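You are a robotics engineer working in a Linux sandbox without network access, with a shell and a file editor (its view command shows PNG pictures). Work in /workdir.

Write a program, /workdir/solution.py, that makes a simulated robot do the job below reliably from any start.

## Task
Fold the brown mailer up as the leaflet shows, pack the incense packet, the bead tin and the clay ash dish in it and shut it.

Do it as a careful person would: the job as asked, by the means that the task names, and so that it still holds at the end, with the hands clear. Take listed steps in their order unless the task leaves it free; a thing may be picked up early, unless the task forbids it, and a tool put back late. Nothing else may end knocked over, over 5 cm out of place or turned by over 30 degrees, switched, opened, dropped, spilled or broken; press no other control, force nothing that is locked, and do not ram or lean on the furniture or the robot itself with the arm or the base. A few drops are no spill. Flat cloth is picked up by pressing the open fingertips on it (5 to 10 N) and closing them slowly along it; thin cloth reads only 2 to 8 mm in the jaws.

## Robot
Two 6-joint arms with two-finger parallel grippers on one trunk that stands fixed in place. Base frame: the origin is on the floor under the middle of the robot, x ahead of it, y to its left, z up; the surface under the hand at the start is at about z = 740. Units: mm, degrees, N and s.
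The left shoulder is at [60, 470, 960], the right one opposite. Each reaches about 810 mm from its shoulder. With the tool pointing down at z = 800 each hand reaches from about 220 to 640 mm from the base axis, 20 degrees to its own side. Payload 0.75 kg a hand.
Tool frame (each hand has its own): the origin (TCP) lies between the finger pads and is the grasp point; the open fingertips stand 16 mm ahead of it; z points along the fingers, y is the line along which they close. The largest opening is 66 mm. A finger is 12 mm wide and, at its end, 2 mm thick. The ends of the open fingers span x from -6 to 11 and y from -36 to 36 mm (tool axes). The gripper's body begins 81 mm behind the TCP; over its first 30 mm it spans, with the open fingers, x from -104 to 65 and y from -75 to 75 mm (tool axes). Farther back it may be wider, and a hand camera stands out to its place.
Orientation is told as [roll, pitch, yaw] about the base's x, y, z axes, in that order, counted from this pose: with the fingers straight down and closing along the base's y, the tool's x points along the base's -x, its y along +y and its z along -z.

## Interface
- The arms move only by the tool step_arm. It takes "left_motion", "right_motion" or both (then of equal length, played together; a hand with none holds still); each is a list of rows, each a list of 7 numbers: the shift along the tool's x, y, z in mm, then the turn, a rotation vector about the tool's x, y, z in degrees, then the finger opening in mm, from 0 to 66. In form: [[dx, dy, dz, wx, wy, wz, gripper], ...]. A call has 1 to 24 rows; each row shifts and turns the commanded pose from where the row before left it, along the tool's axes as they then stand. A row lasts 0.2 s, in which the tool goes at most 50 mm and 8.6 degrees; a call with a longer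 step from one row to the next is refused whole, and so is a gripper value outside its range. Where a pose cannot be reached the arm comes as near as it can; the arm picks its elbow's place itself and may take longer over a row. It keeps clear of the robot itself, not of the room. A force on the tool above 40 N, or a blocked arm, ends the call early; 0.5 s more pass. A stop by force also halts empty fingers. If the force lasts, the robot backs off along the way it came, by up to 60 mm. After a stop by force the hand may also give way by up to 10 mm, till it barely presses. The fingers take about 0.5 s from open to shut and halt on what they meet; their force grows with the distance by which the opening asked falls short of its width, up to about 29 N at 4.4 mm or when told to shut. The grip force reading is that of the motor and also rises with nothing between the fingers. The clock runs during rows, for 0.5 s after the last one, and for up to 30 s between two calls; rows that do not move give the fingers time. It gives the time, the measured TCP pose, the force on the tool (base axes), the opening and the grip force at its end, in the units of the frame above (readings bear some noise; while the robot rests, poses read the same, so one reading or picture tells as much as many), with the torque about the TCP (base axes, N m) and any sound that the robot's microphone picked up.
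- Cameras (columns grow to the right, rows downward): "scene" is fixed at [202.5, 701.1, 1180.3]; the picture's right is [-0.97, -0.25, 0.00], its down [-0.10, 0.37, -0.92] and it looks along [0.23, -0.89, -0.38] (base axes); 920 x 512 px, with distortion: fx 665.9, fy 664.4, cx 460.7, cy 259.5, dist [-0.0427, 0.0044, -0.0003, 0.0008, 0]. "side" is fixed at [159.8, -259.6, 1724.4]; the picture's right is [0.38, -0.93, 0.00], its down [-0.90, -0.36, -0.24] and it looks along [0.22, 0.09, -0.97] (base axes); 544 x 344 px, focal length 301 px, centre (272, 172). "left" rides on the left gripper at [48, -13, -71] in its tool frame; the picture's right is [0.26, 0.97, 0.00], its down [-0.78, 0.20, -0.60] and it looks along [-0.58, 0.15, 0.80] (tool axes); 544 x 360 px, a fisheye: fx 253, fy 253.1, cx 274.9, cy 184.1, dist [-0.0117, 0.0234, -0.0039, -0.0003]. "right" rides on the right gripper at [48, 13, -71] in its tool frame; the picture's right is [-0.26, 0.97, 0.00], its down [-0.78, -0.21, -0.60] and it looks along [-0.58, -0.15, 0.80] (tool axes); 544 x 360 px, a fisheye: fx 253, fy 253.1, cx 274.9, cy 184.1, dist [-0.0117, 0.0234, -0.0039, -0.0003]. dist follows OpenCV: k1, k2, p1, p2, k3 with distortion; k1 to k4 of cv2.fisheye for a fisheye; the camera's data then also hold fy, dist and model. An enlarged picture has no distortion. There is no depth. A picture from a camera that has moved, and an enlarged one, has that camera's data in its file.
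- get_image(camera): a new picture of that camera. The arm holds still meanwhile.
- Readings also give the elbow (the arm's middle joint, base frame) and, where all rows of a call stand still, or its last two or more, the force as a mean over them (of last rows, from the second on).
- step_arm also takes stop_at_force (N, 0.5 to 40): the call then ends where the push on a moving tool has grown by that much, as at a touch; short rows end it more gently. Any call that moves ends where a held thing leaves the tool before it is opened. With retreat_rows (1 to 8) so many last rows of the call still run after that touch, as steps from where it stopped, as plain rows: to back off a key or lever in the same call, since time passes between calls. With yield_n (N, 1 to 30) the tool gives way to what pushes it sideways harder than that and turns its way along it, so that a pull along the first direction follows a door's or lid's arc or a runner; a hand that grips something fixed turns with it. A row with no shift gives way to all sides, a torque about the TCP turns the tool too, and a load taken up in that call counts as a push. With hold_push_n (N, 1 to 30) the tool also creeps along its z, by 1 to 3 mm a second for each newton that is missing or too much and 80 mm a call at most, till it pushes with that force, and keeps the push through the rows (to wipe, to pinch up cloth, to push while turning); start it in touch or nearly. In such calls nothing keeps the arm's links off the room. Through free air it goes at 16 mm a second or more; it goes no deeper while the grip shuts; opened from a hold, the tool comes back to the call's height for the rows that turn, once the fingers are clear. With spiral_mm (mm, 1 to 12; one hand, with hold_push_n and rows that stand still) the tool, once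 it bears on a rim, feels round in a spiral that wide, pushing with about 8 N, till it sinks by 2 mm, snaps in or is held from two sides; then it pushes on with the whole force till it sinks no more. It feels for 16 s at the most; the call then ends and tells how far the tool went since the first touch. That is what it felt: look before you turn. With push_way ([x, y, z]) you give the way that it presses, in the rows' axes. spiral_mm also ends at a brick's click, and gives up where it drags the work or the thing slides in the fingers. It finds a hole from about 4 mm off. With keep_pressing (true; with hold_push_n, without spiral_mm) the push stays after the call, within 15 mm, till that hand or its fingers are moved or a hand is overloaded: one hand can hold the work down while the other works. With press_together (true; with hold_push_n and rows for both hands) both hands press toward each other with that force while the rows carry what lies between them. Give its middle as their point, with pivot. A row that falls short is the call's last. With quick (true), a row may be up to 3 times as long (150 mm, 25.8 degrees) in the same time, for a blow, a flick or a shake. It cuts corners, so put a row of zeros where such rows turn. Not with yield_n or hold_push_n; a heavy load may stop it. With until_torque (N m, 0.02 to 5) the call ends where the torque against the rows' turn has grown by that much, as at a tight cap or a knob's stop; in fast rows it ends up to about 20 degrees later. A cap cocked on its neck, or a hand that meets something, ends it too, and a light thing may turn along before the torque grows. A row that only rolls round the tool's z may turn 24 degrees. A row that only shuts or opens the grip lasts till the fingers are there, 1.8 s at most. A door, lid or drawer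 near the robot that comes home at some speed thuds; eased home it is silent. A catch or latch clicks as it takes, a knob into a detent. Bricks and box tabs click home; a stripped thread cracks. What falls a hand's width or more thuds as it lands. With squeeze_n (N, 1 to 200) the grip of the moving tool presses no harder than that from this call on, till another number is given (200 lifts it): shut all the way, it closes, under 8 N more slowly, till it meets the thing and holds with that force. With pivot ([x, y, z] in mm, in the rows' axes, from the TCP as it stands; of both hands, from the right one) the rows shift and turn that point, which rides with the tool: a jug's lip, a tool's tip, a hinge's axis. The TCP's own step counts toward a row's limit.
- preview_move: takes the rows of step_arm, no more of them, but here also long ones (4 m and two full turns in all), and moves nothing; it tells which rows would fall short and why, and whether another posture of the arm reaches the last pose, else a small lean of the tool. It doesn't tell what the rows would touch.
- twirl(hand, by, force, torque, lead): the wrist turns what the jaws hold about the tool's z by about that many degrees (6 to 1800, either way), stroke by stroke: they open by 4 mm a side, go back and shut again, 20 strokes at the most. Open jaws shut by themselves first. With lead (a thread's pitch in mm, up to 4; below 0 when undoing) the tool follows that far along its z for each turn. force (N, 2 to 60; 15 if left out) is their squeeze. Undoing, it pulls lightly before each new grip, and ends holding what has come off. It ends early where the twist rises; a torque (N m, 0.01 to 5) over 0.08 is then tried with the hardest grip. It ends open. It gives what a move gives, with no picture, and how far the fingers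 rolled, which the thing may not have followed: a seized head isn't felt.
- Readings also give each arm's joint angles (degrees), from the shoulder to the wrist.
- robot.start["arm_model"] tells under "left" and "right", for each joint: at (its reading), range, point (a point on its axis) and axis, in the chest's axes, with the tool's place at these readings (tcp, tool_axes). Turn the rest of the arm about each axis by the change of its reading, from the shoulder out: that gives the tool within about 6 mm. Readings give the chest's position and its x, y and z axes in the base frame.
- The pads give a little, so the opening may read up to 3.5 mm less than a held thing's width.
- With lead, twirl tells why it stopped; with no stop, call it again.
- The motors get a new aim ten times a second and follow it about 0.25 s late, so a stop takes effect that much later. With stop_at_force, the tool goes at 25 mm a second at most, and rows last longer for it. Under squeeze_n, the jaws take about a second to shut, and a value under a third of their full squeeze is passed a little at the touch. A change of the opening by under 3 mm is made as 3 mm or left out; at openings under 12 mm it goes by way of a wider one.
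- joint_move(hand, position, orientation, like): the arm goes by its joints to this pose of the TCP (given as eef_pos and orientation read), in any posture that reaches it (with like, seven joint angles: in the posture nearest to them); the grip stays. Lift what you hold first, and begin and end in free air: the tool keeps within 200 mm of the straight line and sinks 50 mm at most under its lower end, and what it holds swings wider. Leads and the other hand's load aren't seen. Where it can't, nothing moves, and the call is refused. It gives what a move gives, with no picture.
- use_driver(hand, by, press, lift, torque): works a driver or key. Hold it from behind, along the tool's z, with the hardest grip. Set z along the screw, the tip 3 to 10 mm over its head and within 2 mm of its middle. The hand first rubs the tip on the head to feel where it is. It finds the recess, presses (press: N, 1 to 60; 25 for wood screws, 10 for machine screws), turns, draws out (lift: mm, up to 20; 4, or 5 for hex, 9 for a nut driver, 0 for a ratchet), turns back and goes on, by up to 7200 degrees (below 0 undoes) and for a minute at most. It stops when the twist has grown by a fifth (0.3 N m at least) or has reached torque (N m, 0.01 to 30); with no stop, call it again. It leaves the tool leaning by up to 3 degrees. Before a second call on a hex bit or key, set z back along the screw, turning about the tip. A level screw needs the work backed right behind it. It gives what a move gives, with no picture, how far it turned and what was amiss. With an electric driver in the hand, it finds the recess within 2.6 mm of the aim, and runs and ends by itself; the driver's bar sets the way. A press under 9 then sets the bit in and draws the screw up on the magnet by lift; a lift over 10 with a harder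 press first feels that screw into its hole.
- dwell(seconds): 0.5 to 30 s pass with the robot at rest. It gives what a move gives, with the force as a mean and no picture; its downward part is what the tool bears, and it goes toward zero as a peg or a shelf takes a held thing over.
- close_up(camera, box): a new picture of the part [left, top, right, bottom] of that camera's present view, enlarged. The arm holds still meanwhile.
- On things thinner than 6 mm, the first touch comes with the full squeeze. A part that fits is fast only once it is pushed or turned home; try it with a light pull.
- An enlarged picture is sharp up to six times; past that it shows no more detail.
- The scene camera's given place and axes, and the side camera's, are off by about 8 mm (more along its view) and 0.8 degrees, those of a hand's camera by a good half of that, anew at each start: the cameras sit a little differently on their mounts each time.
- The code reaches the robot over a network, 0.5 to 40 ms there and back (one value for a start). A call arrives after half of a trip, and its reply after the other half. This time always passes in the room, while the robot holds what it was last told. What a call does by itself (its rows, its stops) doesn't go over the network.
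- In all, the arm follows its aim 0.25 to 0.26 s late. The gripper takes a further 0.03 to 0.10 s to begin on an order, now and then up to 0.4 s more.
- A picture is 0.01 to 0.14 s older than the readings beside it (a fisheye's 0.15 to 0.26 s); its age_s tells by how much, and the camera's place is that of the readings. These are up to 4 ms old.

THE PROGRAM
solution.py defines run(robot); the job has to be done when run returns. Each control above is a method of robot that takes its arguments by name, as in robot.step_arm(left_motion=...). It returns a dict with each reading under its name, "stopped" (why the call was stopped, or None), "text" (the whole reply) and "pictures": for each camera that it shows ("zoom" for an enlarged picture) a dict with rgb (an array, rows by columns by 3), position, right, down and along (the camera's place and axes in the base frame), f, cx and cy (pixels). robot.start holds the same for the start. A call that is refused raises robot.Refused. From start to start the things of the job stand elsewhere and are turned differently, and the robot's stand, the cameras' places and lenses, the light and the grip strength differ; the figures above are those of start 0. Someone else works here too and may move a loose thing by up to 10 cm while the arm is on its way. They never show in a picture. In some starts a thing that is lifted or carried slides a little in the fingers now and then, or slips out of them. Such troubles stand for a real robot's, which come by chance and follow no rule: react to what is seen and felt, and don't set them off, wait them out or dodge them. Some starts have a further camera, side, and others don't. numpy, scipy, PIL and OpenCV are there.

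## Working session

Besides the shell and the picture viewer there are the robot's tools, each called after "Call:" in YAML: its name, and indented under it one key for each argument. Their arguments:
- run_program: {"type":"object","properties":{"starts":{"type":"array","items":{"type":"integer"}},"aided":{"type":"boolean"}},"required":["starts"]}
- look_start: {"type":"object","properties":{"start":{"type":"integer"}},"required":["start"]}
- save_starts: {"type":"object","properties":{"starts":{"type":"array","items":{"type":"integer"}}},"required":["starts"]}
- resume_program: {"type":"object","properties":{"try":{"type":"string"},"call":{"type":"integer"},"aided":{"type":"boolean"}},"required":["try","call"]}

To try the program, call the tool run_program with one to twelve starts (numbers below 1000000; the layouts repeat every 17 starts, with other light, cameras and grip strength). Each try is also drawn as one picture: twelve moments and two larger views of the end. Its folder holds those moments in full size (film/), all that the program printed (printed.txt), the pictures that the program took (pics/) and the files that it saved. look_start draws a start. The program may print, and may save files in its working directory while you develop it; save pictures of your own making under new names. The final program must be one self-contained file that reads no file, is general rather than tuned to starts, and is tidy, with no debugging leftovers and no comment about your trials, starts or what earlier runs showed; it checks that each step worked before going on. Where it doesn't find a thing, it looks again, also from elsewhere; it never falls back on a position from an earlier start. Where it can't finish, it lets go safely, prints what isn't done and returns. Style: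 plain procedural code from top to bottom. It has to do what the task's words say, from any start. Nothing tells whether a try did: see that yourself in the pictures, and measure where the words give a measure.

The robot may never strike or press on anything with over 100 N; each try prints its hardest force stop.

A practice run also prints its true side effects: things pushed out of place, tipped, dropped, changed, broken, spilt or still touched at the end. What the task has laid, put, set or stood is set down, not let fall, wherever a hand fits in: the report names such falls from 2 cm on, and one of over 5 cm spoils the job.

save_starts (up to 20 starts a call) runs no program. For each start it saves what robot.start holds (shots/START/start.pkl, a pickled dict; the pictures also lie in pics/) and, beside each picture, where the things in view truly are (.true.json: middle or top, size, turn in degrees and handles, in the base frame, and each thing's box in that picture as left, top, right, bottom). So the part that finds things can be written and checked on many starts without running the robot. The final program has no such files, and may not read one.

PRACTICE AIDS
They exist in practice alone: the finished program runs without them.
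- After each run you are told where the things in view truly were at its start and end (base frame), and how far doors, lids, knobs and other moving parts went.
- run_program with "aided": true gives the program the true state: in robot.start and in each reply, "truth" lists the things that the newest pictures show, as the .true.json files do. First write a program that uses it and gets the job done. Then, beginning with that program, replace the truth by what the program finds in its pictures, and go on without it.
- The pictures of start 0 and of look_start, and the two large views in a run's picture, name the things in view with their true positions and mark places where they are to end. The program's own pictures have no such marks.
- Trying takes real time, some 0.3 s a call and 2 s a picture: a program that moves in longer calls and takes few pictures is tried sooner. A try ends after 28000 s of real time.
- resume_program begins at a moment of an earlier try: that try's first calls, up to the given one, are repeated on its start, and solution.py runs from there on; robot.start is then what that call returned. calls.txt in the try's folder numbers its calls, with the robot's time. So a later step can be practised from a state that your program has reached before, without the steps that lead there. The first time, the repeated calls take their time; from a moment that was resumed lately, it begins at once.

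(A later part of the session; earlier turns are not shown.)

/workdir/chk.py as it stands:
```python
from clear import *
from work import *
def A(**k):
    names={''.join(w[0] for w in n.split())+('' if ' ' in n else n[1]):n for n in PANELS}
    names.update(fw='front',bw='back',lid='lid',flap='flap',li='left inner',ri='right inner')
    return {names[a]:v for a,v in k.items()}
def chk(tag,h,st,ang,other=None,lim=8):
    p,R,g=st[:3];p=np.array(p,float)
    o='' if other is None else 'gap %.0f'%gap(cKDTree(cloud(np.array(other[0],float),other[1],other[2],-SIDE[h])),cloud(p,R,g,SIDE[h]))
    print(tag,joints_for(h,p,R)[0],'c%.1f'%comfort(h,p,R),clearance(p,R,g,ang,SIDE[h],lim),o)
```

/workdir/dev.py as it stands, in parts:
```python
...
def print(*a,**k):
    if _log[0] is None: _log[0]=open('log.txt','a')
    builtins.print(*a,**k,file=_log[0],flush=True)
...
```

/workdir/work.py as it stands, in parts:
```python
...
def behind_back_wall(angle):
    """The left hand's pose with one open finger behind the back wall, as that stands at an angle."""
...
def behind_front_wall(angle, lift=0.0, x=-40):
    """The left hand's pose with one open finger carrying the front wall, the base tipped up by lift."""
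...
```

```bash
cd /workdir && cat > t1.py <<'E'
from chk import *
np.set_printoptions(precision=1,suppress=True,linewidth=200)
for w in (50,90,110,130,140,144):
    p,R,g=behind_back_wall(w);print(w,p-33*R[:,1],p+33*R[:,1],R[:,2],R[:,0]);chk(w,'left',(p,R,g),A(fw=90,bw=w,li=14,ri=14,lfe=-34,rfe=-34))
for w in (140,146,160):
    p,R,g=behind_front_wall(w);print(w,p-33*R[:,1],p+33*R[:,1]);chk(w,'left',(p,R,g),A(fw=w,bw=25,li=14,ri=14,lfe=-70,rfe=-70))
E
python3 t1.py
```

```text
50 [-63.1  38.9  82.4] [-74.   87.3  38.8] [ 0.9 -0.1 -0.3] [-0.3 -0.7 -0.7]
50 [  24   46  101   95   64 -101] c2.2 ['f+/back -8(d8)', 'f+/lid 1(d10)', 'f+/left back ear -16(d16)', 'f+/left wing -6(d21)'] 
90 [-96.8  -4.   68.8] [-74.   55.5  51.5] [ 0.8 -0.4 -0.4] [-0.4 -0.1 -0.9]
90 [  23   49   92   73   76 -124] c1.9 ['f+/back 3(d8)', 'f+/lid 5(d8)', 'f+/left back ear 5(d13)', 'f+/left wing 7(d13)'] 
110 [-114.6  -13.6   53.4] [-74.   38.3  48.9] [ 0.7 -0.6 -0.4] [-0.4  0.2 -0.9]
110 [  24   51   85   61   82 -133] c1.6 ['f+/back 5(d8)', 'f+/lid 7(d8)'] 
130 [-124.   -20.1   39.8] [-74.   23.   40.7] [ 0.6 -0.6 -0.5] [-0.3  0.4 -0.9]
130 [  27   52   81   53   83 -138] c1.6 ['f+/back 4(d8)'] 
140 [-128.4  -20.5   30.5] [-74.   16.6  34.7] [ 0.5 -0.7 -0.6] [-0.3  0.5 -0.8]
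140 [  28   52   79   49   84 -142] c1.5 ['f+/back 4(d8)'] 
144 [-130.1  -19.9   26.2] [-74.   14.4  32. ] [ 0.5 -0.7 -0.6] [-0.2  0.5 -0.8]
144 [  28   53   78   47   84 -144] c1.4 ['f+/back 4(d8)'] 
140 [-40.   47.8  33.4] [-40.  -18.2  33.4]
140 [ 52  43  77   0  60 142] c1.7 ['f+/front 6(d8)'] 
146 [-40.   51.   29.5] [-40.  -15.   29.5]
146 [ 51  44  77   0  60 141] c1.7 ['f+/front 6(d8)'] 
160 [-40.   56.6  19.2] [-40.   -9.4  19.2]
160 [ 51  45  76   0  59 141] c1.8 ['f+/front 7(d8)'] 
```

```bash
cd /workdir && ls && wc -l core.py box.py work.py dev.py chk.py clear.py && cat core.py
```

```text
__pycache__
a.png
b.png
blank_raw.png
box.py
calfit.pkl
chk.py
clear.py
core.py
dev.py
fingcams.pkl
lib.py
m_scene.png
m_side.png
mont.py
old
pics
plot.py
runs
shots
solution.py
start0
stiff.py
t1.py
v.sh
vis.py
work.py
  542 core.py
   40 box.py
  350 work.py
  134 dev.py
   10 chk.py
   87 clear.py
 1163 total
import re
from types import SimpleNamespace

import cv2
import numpy as np
from scipy.ndimage import gaussian_filter1d
from scipy.optimize import least_squares
from scipy.spatial.transform import Rotation

TABLE = 740.0
CARD = 2.9
TIP = np.array([2.8, 0, 16.0])
SIDE = {"left": -1, "right": 1}
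OTHER = {"left": "right", "right": "left"}
X, Y, Z = np.eye(3)


class Failed(Exception):
    """A step of the job could not be done."""


# ---------------------------------------------------------------- geometry

def sin(degrees):
    return np.sin(np.radians(degrees))


def cos(degrees):
    return np.cos(np.radians(degrees))


def unit(v):
    return np.asarray(v, float) / np.linalg.norm(v)


def turn(axis, degrees=1.0):
    """Rotation matrix for a turn about an axis, or for a rotation vector in degrees."""
    return cv2.Rodrigues(np.asarray(axis, float) * np.radians(degrees))[0]


def turn_vector(R):
    return Rotation.from_matrix(R).as_rotvec(degrees=True)


def axes(along, closing):
    """Tool axes with the fingers pointing one way and closing, as nearly as can be, another."""
    z = unit(along)
    y = unit(closing - z * np.dot(closing, z))
    return np.c_[np.cross(y, z), y, z]


# ---------------------------------------------------------------- the arms

def forward(hand, q):
    """TCP, tool axes and the places of the joints for six joint angles."""
    s = SIDE[hand]
    R, p = turn(s * Z, q[0]), np.array([60, -470.0 * s, 960])
    places = [p]
    for axis, angle, link in ((Y, q[1], [59.55, 0, 300]), (Y, q[2], [0, 0, 300]), (s * Z, q[3], [0, 0, 0]),
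                              (Y, q[4], [0, 0, 0]), (s * Z, q[5], [0, 0, 199.75])):
        R = R @ turn(axis, angle)
        p = p + R @ link
        places.append(p)
    return p, R, places


def inverse(hand, p, R):
    """Joint angles for a pose of the TCP; None where it lies out of reach."""
    s = SIDE[hand]
    wrist = p - 199.75 * R[:, 2] - [60, -470.0 * s, 960]
    upper, crook = np.hypot(59.55, 300), np.degrees(np.arctan2(59.55, 300))
    c = (wrist @ wrist - upper ** 2 - 300 ** 2) / (600 * upper)
    if abs(c) >= 1:
        return None
    bend = np.degrees(np.arccos(c))
    waist = np.degrees(np.arctan2(wrist[1], wrist[0]))
    shoulder = np.degrees(np.arctan2(np.hypot(*wrist[:2]), wrist[2])
                          - np.arctan2(300 * sin(bend), upper + 300 * cos(bend))) - crook
    W = (turn(Z, waist) @ turn(Y, shoulder + bend + crook)).T @ R
    roll, pitch, spin = np.degrees([np.arctan2(W[1, 2], W[0, 2]), np.arccos(np.clip(W[2, 2], -1, 1)),
                                    np.arctan2(W[2, 1], -W[2, 0])])
    return np.array([s * waist, shoulder, bend + crook, s * roll, pitch, s * spin])


def comfortable(q):
    return q is not None and -100 < q[1] < 66 and 28 < q[2] < 172 and abs(q[3]) < 130 and 18 < q[4] < 120 \
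        and abs(q[5]) < 168


def weight_torques(hand, q):
    """Torques in N m that the arm's own weight puts on the shoulder and on the elbow."""
    _, R, places = forward(hand, q)
    shoulder, elbow, wrist = places[:3]
    out = turn(SIDE[hand] * Z, q[0])[:, 0] * 9.81 / 1000
    outer = 0.4 * (0.6 * elbow + 0.4 * wrist) + 0.25 * (0.15 * elbow + 0.85 * wrist) + 0.75 * (wrist + 95 * R[:, 2])
    return np.array([(outer - 1.4 * shoulder + 0.544 * (elbow - shoulder)) @ out, (outer - 1.4 * elbow) @ out])


def reading_error(hand, q, fit):
    """How far the joints truly stand from their readings: a fixed part and the sag under weight."""
    error = fit[:6].copy()
    error[1:3] += fit[6:8] * weight_torques(hand, q)
    return error


def read_pose(reply, hand):
    R = Rotation.from_euler("xyz", reply[hand + "_orientation"], degrees=True).as_matrix() @ np.diag([-1.0, 1, -1])
    return np.array(reply[hand + "_eef_pos"], float), R


def read_joints(job, hand):
    q = inverse(hand, *read_pose(job.reply, hand))
    return np.delete(job.reply[hand + "_joint angles"], 2) if q is None else q


def true_joints(job, hand):
    q = read_joints(job, hand)
    return q + reading_error(hand, q, job.arm[hand].fit)


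def tip_pose(job, hand):
    """Where the point midway between the fingertips truly is, with the tool's axes."""
    p, R, _ = forward(hand, true_joints(job, hand))
    return p + R @ TIP, R


def tip_joints(hand, tip, R):
    return inverse(hand, tip - R @ TIP, R)


def new_job(robot):
    job = SimpleNamespace(robot=robot, reply=robot.start, arm={}, views=[], origin=None, frame=None, clicks=0)
    for hand in SIDE:
        fit = np.zeros(14)
        fit[7] = -0.1
        job.arm[hand] = SimpleNamespace(fit=fit, sent=read_pose(robot.start, hand), grip=66.0, way=np.zeros(6),
                                        bias=np.zeros(6), drift=np.zeros(6), push=NO_PUSH)
        job.arm[hand].aim = true_joints(job, hand)
        job.arm[hand].anchor = job.arm[hand].aim.copy()
    return job


NO_PUSH = np.zeros(3)
SOFTNESS = np.array([0.74, 0.2, 0.26, 1.1, 0.6, 4.0])
FRICTION = np.array([0.28, 0.65, 0.42, 0.12, 0.1, 0.28])


def lead(hand, q, way):
    """By how much the joints' commands must lead them against friction and weight."""
    ahead = FRICTION * way
    ahead[1:3] += np.array([-0.2, 0.2]) - np.array([0.12, 0.0]) * (weight_torques(hand, q) - 6)
    return ahead


def push_lead(hand, q, push):
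    """By how much the soft joints' commands must lead them for the fingertips to push with a force."""
    if not np.any(push):
        return np.zeros(6)
    tips = np.array([p + R @ TIP for p, R, _ in (forward(hand, q + 0.01 * e) for e in np.eye(7, 6))])
    return SOFTNESS * ((tips[:6] - tips[6]) @ push) / np.radians(10)


def command_rows(arm, hand, path):
    """Rows of step_arm that take the true joints along a path of (joints, opening, push)."""
    rows = []
    for q, grip, push in path:
        moves = np.abs(q - arm.anchor) > 0.04
        arm.way = np.where(moves, np.sign(q - arm.anchor), arm.way)
        arm.anchor = np.where(moves, q, arm.anchor)
        arm.drift = arm.drift * np.exp(-np.abs(q - arm.aim).max() / 15)
        p, R, _ = forward(hand, q - reading_error(hand, q, arm.fit) + lead(hand, q, arm.way)
                          + push_lead(hand, q, push) + arm.bias + arm.drift)
        p0, R0 = arm.sent
        shift, swing = R0.T @ (p - p0), turn_vector(R0.T @ R)
        share = min(1, 49.5 / (np.linalg.norm(shift) + 1e-9), 8.5 / (np.linalg.norm(swing) + 1e-9))
        rows.append([*map(float, shift * share), *map(float, swing * share), float(grip)])
        arm.sent = (p0 + R0 @ shift * share, R0 @ turn(swing * share))
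        arm.aim, arm.grip, arm.push = q, grip, push
    return rows


def learn_lead(job, hand):
    """With the hand at rest in free air, take up what is left between its aim and its place."""
    arm, q = job.arm[hand], true_joints(job, hand)
    miss = np.clip(arm.aim - q, -1.5, 1.5)
    arm.bias += 0.15 * (miss + arm.drift)
    arm.drift = 0.85 * (miss + arm.drift)
    arm.aim, arm.anchor = q, q.copy()


def play(job, paths, carrying=False, **options):
    """Run joint paths of one or both hands together; gives the reason of a stop, or None.

    Card that springs out from between the fingers ends a call and slackens both arms; such a call is taken up again.
    """
    while any(paths.values()):
        count = min(24, max(map(len, paths.values())))
        paths = {hand: path + (path[-1:] or [held_row(job, hand)]) * (count - len(path)) for hand, path in paths.items()}
        motions = {hand + "_motion": command_rows(job.arm[hand], hand, path[:count]) for hand, path in paths.items()}
        job.reply = job.robot.step_arm(**motions, **options)
        job.clicks += job.reply["text"].count("click")
        options.pop("squeeze_n", None)
        stopped = job.reply["stopped"]
        if not stopped:
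            paths = {hand: path[count:] for hand, path in paths.items()}
            continue
        for hand, arm in job.arm.items():
            arm.sent = read_pose(job.reply, hand)
        if carrying or "left the tool" not in stopped:
            for hand, arm in job.arm.items():
                arm.aim, arm.push = true_joints(job, hand), NO_PUSH
                arm.anchor = arm.aim.copy()
            return stopped
        row = re.search(r"row (\d+)", stopped)
        done = int(row.group(1)) if row else count
        paths = {hand: paths[hand][done - 1:] + paths[hand][-1:] if hand in paths else [] for hand in SIDE}
    return None


def held_row(job, hand):
    arm = job.arm[hand]
    return arm.aim, arm.grip, arm.push


def aim_pose(job, hand):
    p, R, _ = forward(hand, job.arm[hand].aim)
    return p + R @ TIP, R


def line_path(job, hand, stations, step=25.0):
    """Joint path that takes the fingertips straight through stations of (tip, axes, opening[, push])."""
    (p0, R0), push0, path = aim_pose(job, hand), job.arm[hand].push, []
    for p, R, grip, *push in stations:
        swing, push = turn_vector(R0.T @ R), push[0] if push else NO_PUSH
        count = int(max(np.linalg.norm(p - p0) / step, np.linalg.norm(swing) / min(6.0, step / 2.5),
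                        np.linalg.norm(push - push0) / 5)) + 1
        for share in np.arange(1, count + 1) / count:
            q = tip_joints(hand, p0 + (p - p0) * share, R0 @ turn(swing * share))
            if q is None:
                raise Failed("the %s hand does not reach" % hand)
            path.append((q, grip, push0 + (push - push0) * share))
        p0, R0, push0 = p, R, push
    return path


def joint_path(job, hand, tip, R, grip):
    """Joint path for a long way through free air."""
    q0, q1 = job.arm[hand].aim, tip_joints(hand, tip, R)
    if q1 is None:
        raise Failed("the %s hand does not reach" % hand)
    for count in range(1, 90):
        way = np.linspace(q0, q1, count + 1)
        poses = [forward(hand, q) for q in way]
        if np.abs(q1 - q0).max() < 11 * count and all(
                np.linalg.norm(a[0] - b[0]) < 42 and np.linalg.norm(turn_vector(a[1].T @ b[1])) < 7.5
                for a, b in zip(poses, poses[1:])):
            break
    return [(q, grip, NO_PUSH) for q in way[1:]]


def arrive(job, hand, path):
    """End a path through free air exactly: stop a little short in every joint, then creep up by the readings."""
    arm, (goal, grip, _) = job.arm[hand], path[-1]
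    came = ([arm.aim] + [row[0] for row in path])[-2]
    way = np.where(np.abs(goal - came) > 0.5, np.sign(goal - came), np.sign(goal - arm.aim))
    short = goal - 0.5 * way
    play(job, {hand: path[:-1] + [(short - 0.3 * way, grip, NO_PUSH), (short, grip, NO_PUSH)]})
    for share in (0.75, 1, 1):
        learn_lead(job, hand)
        rest = np.maximum((goal - arm.aim) * way, 0)
        if rest.max() < 0.1:
            break
        play(job, {hand: [(arm.aim + share * rest * way, grip, NO_PUSH)]})
    learn_lead(job, hand)


# ---------------------------------------------------------------- pictures

def project(camera, points):
    """Pixels of points of the base frame."""
    d = np.asarray(points, float) - camera["position"]
    x, y, z = d @ camera["right"], d @ camera["down"], d @ camera["along"]
    k = camera.get("dist")
    if camera.get("model") == "fisheye":
        r = np.hypot(x, y) + 1e-9
        t = np.arctan2(r, z)
        t2 = np.minimum(t * t, 3)
        scale = t * (1 + t2 * (k[0] + t2 * (k[1] + t2 * (k[2] + t2 * k[3])))) / r
        u, v = x * scale, y * scale
    else:
        u, v = x / np.maximum(z, 1), y / np.maximum(z, 1)
        if k is not None:
            r2 = np.minimum(u * u + v * v, 2)
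            scale = 1 + r2 * (k[0] + r2 * (k[1] + r2 * k[4]))
            u, v = (u * scale + 2 * k[2] * u * v + k[3] * (r2 + 2 * u * u),
                    v * scale + k[2] * (r2 + 2 * v * v) + 2 * k[3] * u * v)
    return np.stack([camera["f"] * u + camera["cx"], camera.get("fy", camera["f"]) * v + camera["cy"]], -1)


def camera_axes(camera):
    return np.c_[camera["right"], camera["down"], camera["along"]]


def placed(camera, position, R):
    return {**camera, "position": position, "right": R[:, 0], "down": R[:, 1], "along": R[:, 2]}


def nudged(camera, change):
    """The camera shifted by three numbers in mm and turned by three in degrees."""
    return placed(camera, camera["position"] + change[:3], turn(change[3:]) @ camera_axes(camera))


def sample(image, pixels):
    """Values of a one-channel image between its pixels; zero outside it."""
    flat = pixels.reshape(-1, 2).astype(np.float32)
    grid = np.pad(flat, ((0, -len(flat) % 1024), (0, 0))).reshape(-1, 1024, 2)
    return cv2.remap(image, grid[..., 0], grid[..., 1], cv2.INTER_LINEAR).ravel()[:len(flat)].reshape(pixels.shape[:-1])


def camera_pose(view, fit):
    """Where a hand's camera truly was, given the fit of that arm's joints and of the camera's mount."""
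    p, R, _ = forward(view.hand, view.q + reading_error(view.hand, view.q, fit))
    return p + R @ (view.mount + fit[8:11]), R @ turn(fit[11:]) @ view.mount_axes


def hand_view(job, hand):
    """A new picture of a hand's camera, placed where the camera truly is."""
    picture = job.robot.get_image(camera=hand)["pictures"][hand]
    p, R = read_pose(job.reply, hand)
    view = SimpleNamespace(hand=hand, q=read_joints(job, hand), mount=R.T @ (picture["position"] - p),
                           mount_axes=R.T @ camera_axes(picture))
    view.camera = placed(picture, *camera_pose(view, job.arm[hand].fit))
    return view


# ---------------------------------------------------------------- the flat blank in pictures

OUTLINE = [[(0, -106), (5, -107), (9, -110.5), (11, -116.9), (90.5, -116.9), (90.5, -115.3), (114.6, -113.1),
            (139.5, -99.4), (139.5, -60), (135.3, -56.2)],
           [(139, -55.3), (157, -55.3), (157, -51.3), (223.4, -48.4), (223.4, -40)],
           [(223.4, -17), (223.4, 17)],
           [(223.4, 40), (223.4, 48.4), (157, 51.3), (157, 55.3), (139, 55.3)],
           [(135.3, 56.2), (139.5, 60), (139.5, 99.4), (114.6, 113.1), (98, 114.6)],
           [(101.6, 125.4), (109.4, 130.7), (120.3, 142.6), (128.2, 152.3), (135.9, 163.2), (135.9, 195.3),
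            (82.8, 214.1), (82.8, 221)],
           [(77.5, 223), (77.5, 256), (75.5, 265), (71, 272), (64, 276.4), (55.5, 277.8), (0, 277.8)]]
CREASES = [[(0, -54), (88, -54)], [(0, 54), (88, 54)], [(0, 117), (80, 117)], [(0, 220.5), (76, 220.5)],
           [(93.2, -14), (93.2, 14)], [(93.2, 42), (93.2, 50)], [(93.2, -50), (93.2, -42)], [(160, -48), (160, 48)],
           [(86.6, 19), (86.6, 37)], [(86.6, -37), (86.6, -19)], [(90, -112), (90, -60)], [(90, 60), (90, 112)],
           [(82, 124), (82, 210)]]


def blank_marks():
    """Points along the flat blank's rim and creases, with their outward normals and a flag for creases."""
    marks = []
    for crease, lines in enumerate((OUTLINE, CREASES)):
        for line in lines:
            for a, b in zip(np.array(line, float), line[1:]):
                count, (dx, dy) = int(round(np.linalg.norm(b - a) / 4)), unit(b - a)
                for k in range(count):
                    x, y = a + (b - a) * (k + 0.5) / count
                    marks += [[s * x, y, CARD, s * dy, -dx, 0, crease] for s in (1, -1)]
    marks = np.array(marks)
    return marks[:, :3], marks[:, 3:6], marks[:, 6] > 0


def tones(camera):
    """A hue that is higher on wood than on card, the log brightness, and where either can be trusted."""
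    log = np.log(cv2.GaussianBlur(camera["rgb"].astype(np.float32), (0, 0), 0.7) + 3)
    hue, light = 2.5 * log[..., 1] - log[..., 2] - 1.5 * log[..., 0], log[..., 1]
    good = ((log[..., 0] - log[..., 2] > 0.3) & (light > np.percentile(light, 80) - 1)).astype(np.uint8)
    good = cv2.morphologyEx(good, cv2.MORPH_CLOSE, np.ones((5, 5), np.uint8))
    return hue, light, cv2.erode(good, np.ones((5, 5), np.uint8), borderValue=0).astype(np.float32)


def match_blank(camera, origin, frame, doubt=1.0):
    """Move a camera till the flat blank's model fits its picture.

    Gives the moved camera, the information matrix of its pose and the share of the marks that were found.
    """
    hue, light, good = tones(camera)
    points, normals, crease = blank_marks()
    width = np.where(np.abs(points[:, 0]) == 160, 4.5, 2.4)
    points, normals = points @ frame.T + origin, normals @ frame.T
    points[~crease & (np.sum(normals * (camera["position"] - points), 1) > 0), 2] -= CARD

    def marks_seen(change):
        moved = nudged(camera, change)
        at = project(moved, points)
        along = project(moved, points + np.cross(normals, Z)) - at
        along /= np.linalg.norm(along, axis=1)[:, None]
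        across = np.c_[-along[:, 1], along[:, 0]]
        scale = np.sum(across * (project(moved, points + normals) - at), 1)
        return at, along, across * np.sign(scale)[:, None], np.abs(scale)

    smooth = cv2.GaussianBlur(hue * good, (0, 0), 3) / (cv2.GaussianBlur(good, (0, 0), 3) + 1e-3)
    slopes = [np.clip(cv2.Sobel(smooth, -1, *way) / 8, -0.01, 0.01) * good for way in ((1, 0), (0, 1))]
    across = marks_seen(np.zeros(6))[2][~crease]
    random, spread = np.random.default_rng(0), np.array([8, 8, 6, 3, 3, 3]) * doubt
    tried = random.normal(size=(400, 6)) * spread
    for shrink in (0.4, 0.25, 0.15, 0.1, 0.05):
        at = np.array([project(nudged(camera, change), points[~crease]) for change in tried])
        score = np.sum(sample(slopes[0], at) * across[:, 0] + sample(slopes[1], at) * across[:, 1], 1)
        best = tried[np.argsort(-score)[:12]]
        tried = np.r_[best, np.repeat(best, 14, 0) + random.normal(size=(168, 6)) * spread * shrink]
    change, offsets, index = best[0], np.arange(-30, 30.1, 0.5), np.arange(len(points))
    prior = np.diag(1 / np.array([15, 15, 15, 6, 6, 6.0]) ** 2)
    for reach in (8, 6, 5, 4, 3, 2.5, 2.5):
        at, along, across, scale = marks_seen(change)
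        grid = (at[:, None, None] + offsets[None, :, None, None] * across[:, None, None]
                + np.arange(-3, 4, 1.5)[None, None, :, None] * along[:, None, None])
        clear = cv2.erode((sample(good, grid).min(2) > 0.9).astype(np.uint8), np.ones((1, 13), np.uint8)) > 0
        answer = gaussian_filter1d(sample(hue, grid).mean(2), 3.5, order=1) / 0.005
        profile, sigmas = sample(light, grid).mean(2), np.round(np.clip(width * scale * 2, 2, 14))
        for sigma in np.unique(sigmas[crease]):
            these = crease & (sigmas == sigma)
            answer[these] = gaussian_filter1d(profile[these], sigma, order=2) * sigma ** 2 / 0.018
        distance, weight = nearest_peaks(np.where(clear & (np.abs(offsets) <= reach + 1), answer, 0), offsets, reach)
        slope = np.stack([np.sum((project(nudged(camera, change + e * 0.01), points) - at) * across, 1) * 100
                          for e in np.eye(6)], 1)
        step, information, trust = robust_step(slope, distance, weight, max(1.5, reach / 2.5), prior, change)
        change = change + step
    return nudged(camera, change), information, trust.sum() / max(60, clear[index, 60].sum())


def nearest_peaks(answer, offsets, reach):
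    """For each row of answers, the offset of a strong peak near the middle and a weight for it."""
    peaks = np.where((answer >= np.roll(answer, 1, 1)) & (answer >= np.roll(answer, -1, 1)), answer, 0)
    k = np.clip(np.argmax(np.minimum(peaks, 2) * np.exp(-0.5 * (offsets / reach) ** 2), 1), 1, len(offsets) - 2)
    a, b, c = (answer[np.arange(len(answer)), k + d] for d in (-1, 0, 1))
    fine = np.clip((c - a) / np.maximum(2 * (2 * b - a - c), 1e-6), -1, 1) * (offsets[1] - offsets[0])
    return offsets[k] + fine, np.clip((b - 0.3) / 0.5, 0, 1) * (a > 0) * (c > 0)


def robust_step(slope, distance, weight, scale, prior, so_far):
    """A Gauss-Newton step that gives little weight to what does not fit."""
    step = np.zeros(slope.shape[1])
    for _ in range(6):
        trust = weight / (1 + ((distance - slope @ step) / scale) ** 2) ** 2
        information = slope.T @ (slope * trust[:, None]) + prior
        step = np.linalg.solve(information, slope.T @ (trust * distance) - prior @ so_far)
    return step, information, trust


# ---------------------------------------------------------------- calibration on the flat blank

FIT_DOUBT = np.array([1.5, 1.5, 1.5, 2.5, 1.5, 2.5, 0.05, 0.08, 4, 4, 4, 0.5, 0.5, 0.5])


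def view_blank(job, hand, doubt):
    """Picture the flat blank and note where the camera stands against it."""
    view = hand_view(job, hand)
    camera, information, view.share = match_blank(view.camera, job.origin, job.frame, doubt)
    if view.share < 0.35:
        return False
    view.position = job.frame.T @ (camera["position"] - job.origin)
    view.axes = job.frame.T @ camera_axes(camera)
    spread = 4 * np.linalg.inv(information) + np.diag([0.4, 0.4, 0.4, 0.12, 0.12, 0.12]) ** 2
    view.whiten, view.lie = np.linalg.inv(np.linalg.cholesky(spread)), len(job.lies) - 1
    job.views.append(view)
    return True


def lie_frame(lie):
    return np.array([lie[0], lie[1], TABLE]), turn(Z, lie[2])


def calibrate(job):
    """Fit both arms' joint errors, their cameras' mounts and each lie of the blank to all views of it."""
    usual = np.zeros(14)
    usual[7] = -0.1

    def misses(x):
        fits, lies = {"left": x[:14], "right": x[14:28]}, x[28:].reshape(-1, 3)
        out = [(fit - usual) / FIT_DOUBT for fit in fits.values()] + [(lies - job.lies).ravel() / 30]
        for view in job.views:
            (p, R), (origin, frame) = camera_pose(view, fits[view.hand]), lie_frame(lies[view.lie])
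            miss = view.whiten @ np.r_[p - origin - frame @ view.position, turn_vector(R @ (frame @ view.axes).T)]
            out.append(miss / (1 + miss @ miss / 25) ** 0.35)
        return np.concatenate(out)

    x = least_squares(misses, np.r_[job.arm["left"].fit, job.arm["right"].fit, np.ravel(job.lies)],
                      ftol=1e-4, max_nfev=15).x
    for hand, fit in (("left", x[:14]), ("right", x[14:28])):
        arm = job.arm[hand]
        change = reading_error(hand, arm.aim, fit) - reading_error(hand, arm.aim, arm.fit)
        arm.fit, arm.aim, arm.anchor = fit, arm.aim + change, arm.anchor + change
    job.lies = list(x[28:].reshape(-1, 3))
    job.origin, job.frame = lie_frame(job.lies[-1])
    return misses(x)


def travel(job, hand, tip, R, grip=None, rest=0):
    """Swing a hand through free air to a pose."""
    path = joint_path(job, hand, tip, R, job.arm[hand].grip if grip is None else grip)
    stopped = play(job, {hand: path + path[-1:] * rest})
    if stopped:
        raise Failed("the %s hand met something on its way: %s" % (hand, stopped))
    learn_lead(job, hand)


def leaning(hand, tilt, toward, spin):
    """Tool axes tilted inward (toward 0) or forward (toward 90), and spun inward about the upright."""
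    s = SIDE[hand]
    return axes([sin(tilt) * sin(toward), s * sin(tilt) * cos(toward), -cos(tilt)], turn(Z, s * spin) @ Y)


def looking_at(hand, target, R, distance):
    """A fingertip place in reach from which the hand's camera looks at the target, or beside it."""
    s = SIDE[hand]
    tip = target + R @ (TIP - np.array([48, 13 * s, -71]) - distance * np.array([-0.58, -0.15 * s, 0.8]))
    tip[2] = max(tip[2], TABLE + 75)
    tip[0] = max(tip[0], 290)
    for _ in range(30):
        if comfortable(tip_joints(hand, tip, R)):
            return tip
        tip = tip + 15 * unit([330, -300 * s, TABLE + 130] - tip)
    return None


def park(job, *hands):
    paths = {hand: joint_path(job, hand, np.array([300, -330.0 * SIDE[hand], 980]), leaning(hand, 0, 0, 0),
                              job.arm[hand].grip) for hand in hands}
    play(job, paths)
    for hand in hands:
        learn_lead(job, hand)


CALIBRATION_VIEWS = [(10, 60, 20, 330), (35, 0, 40, 260), (40, -40, 90, 230), (10, 0, 100, 230), (25, 60, 60, 220),
                     (15, 180, 10, 230), (30, -20, -30, 220), (15, -70, -70, 230)]


def survey(job, hand):
    """Look at the flat blank from several sides with one hand."""
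    for number, (tilt, toward, spin, distance) in enumerate(CALIBRATION_VIEWS):
        R = leaning(hand, tilt, toward, spin)
        tip = looking_at(hand, job.origin + job.frame @ [0, 50, 0] - 30 * SIDE[hand] * Y, R, distance)
        if tip is not None:
            travel(job, hand, tip, R, 66, rest=2)
            if view_blank(job, hand, 1.0 if number < 3 else 0.5) and number in (0, 2):
                calibrate(job)
    park(job, hand)
```

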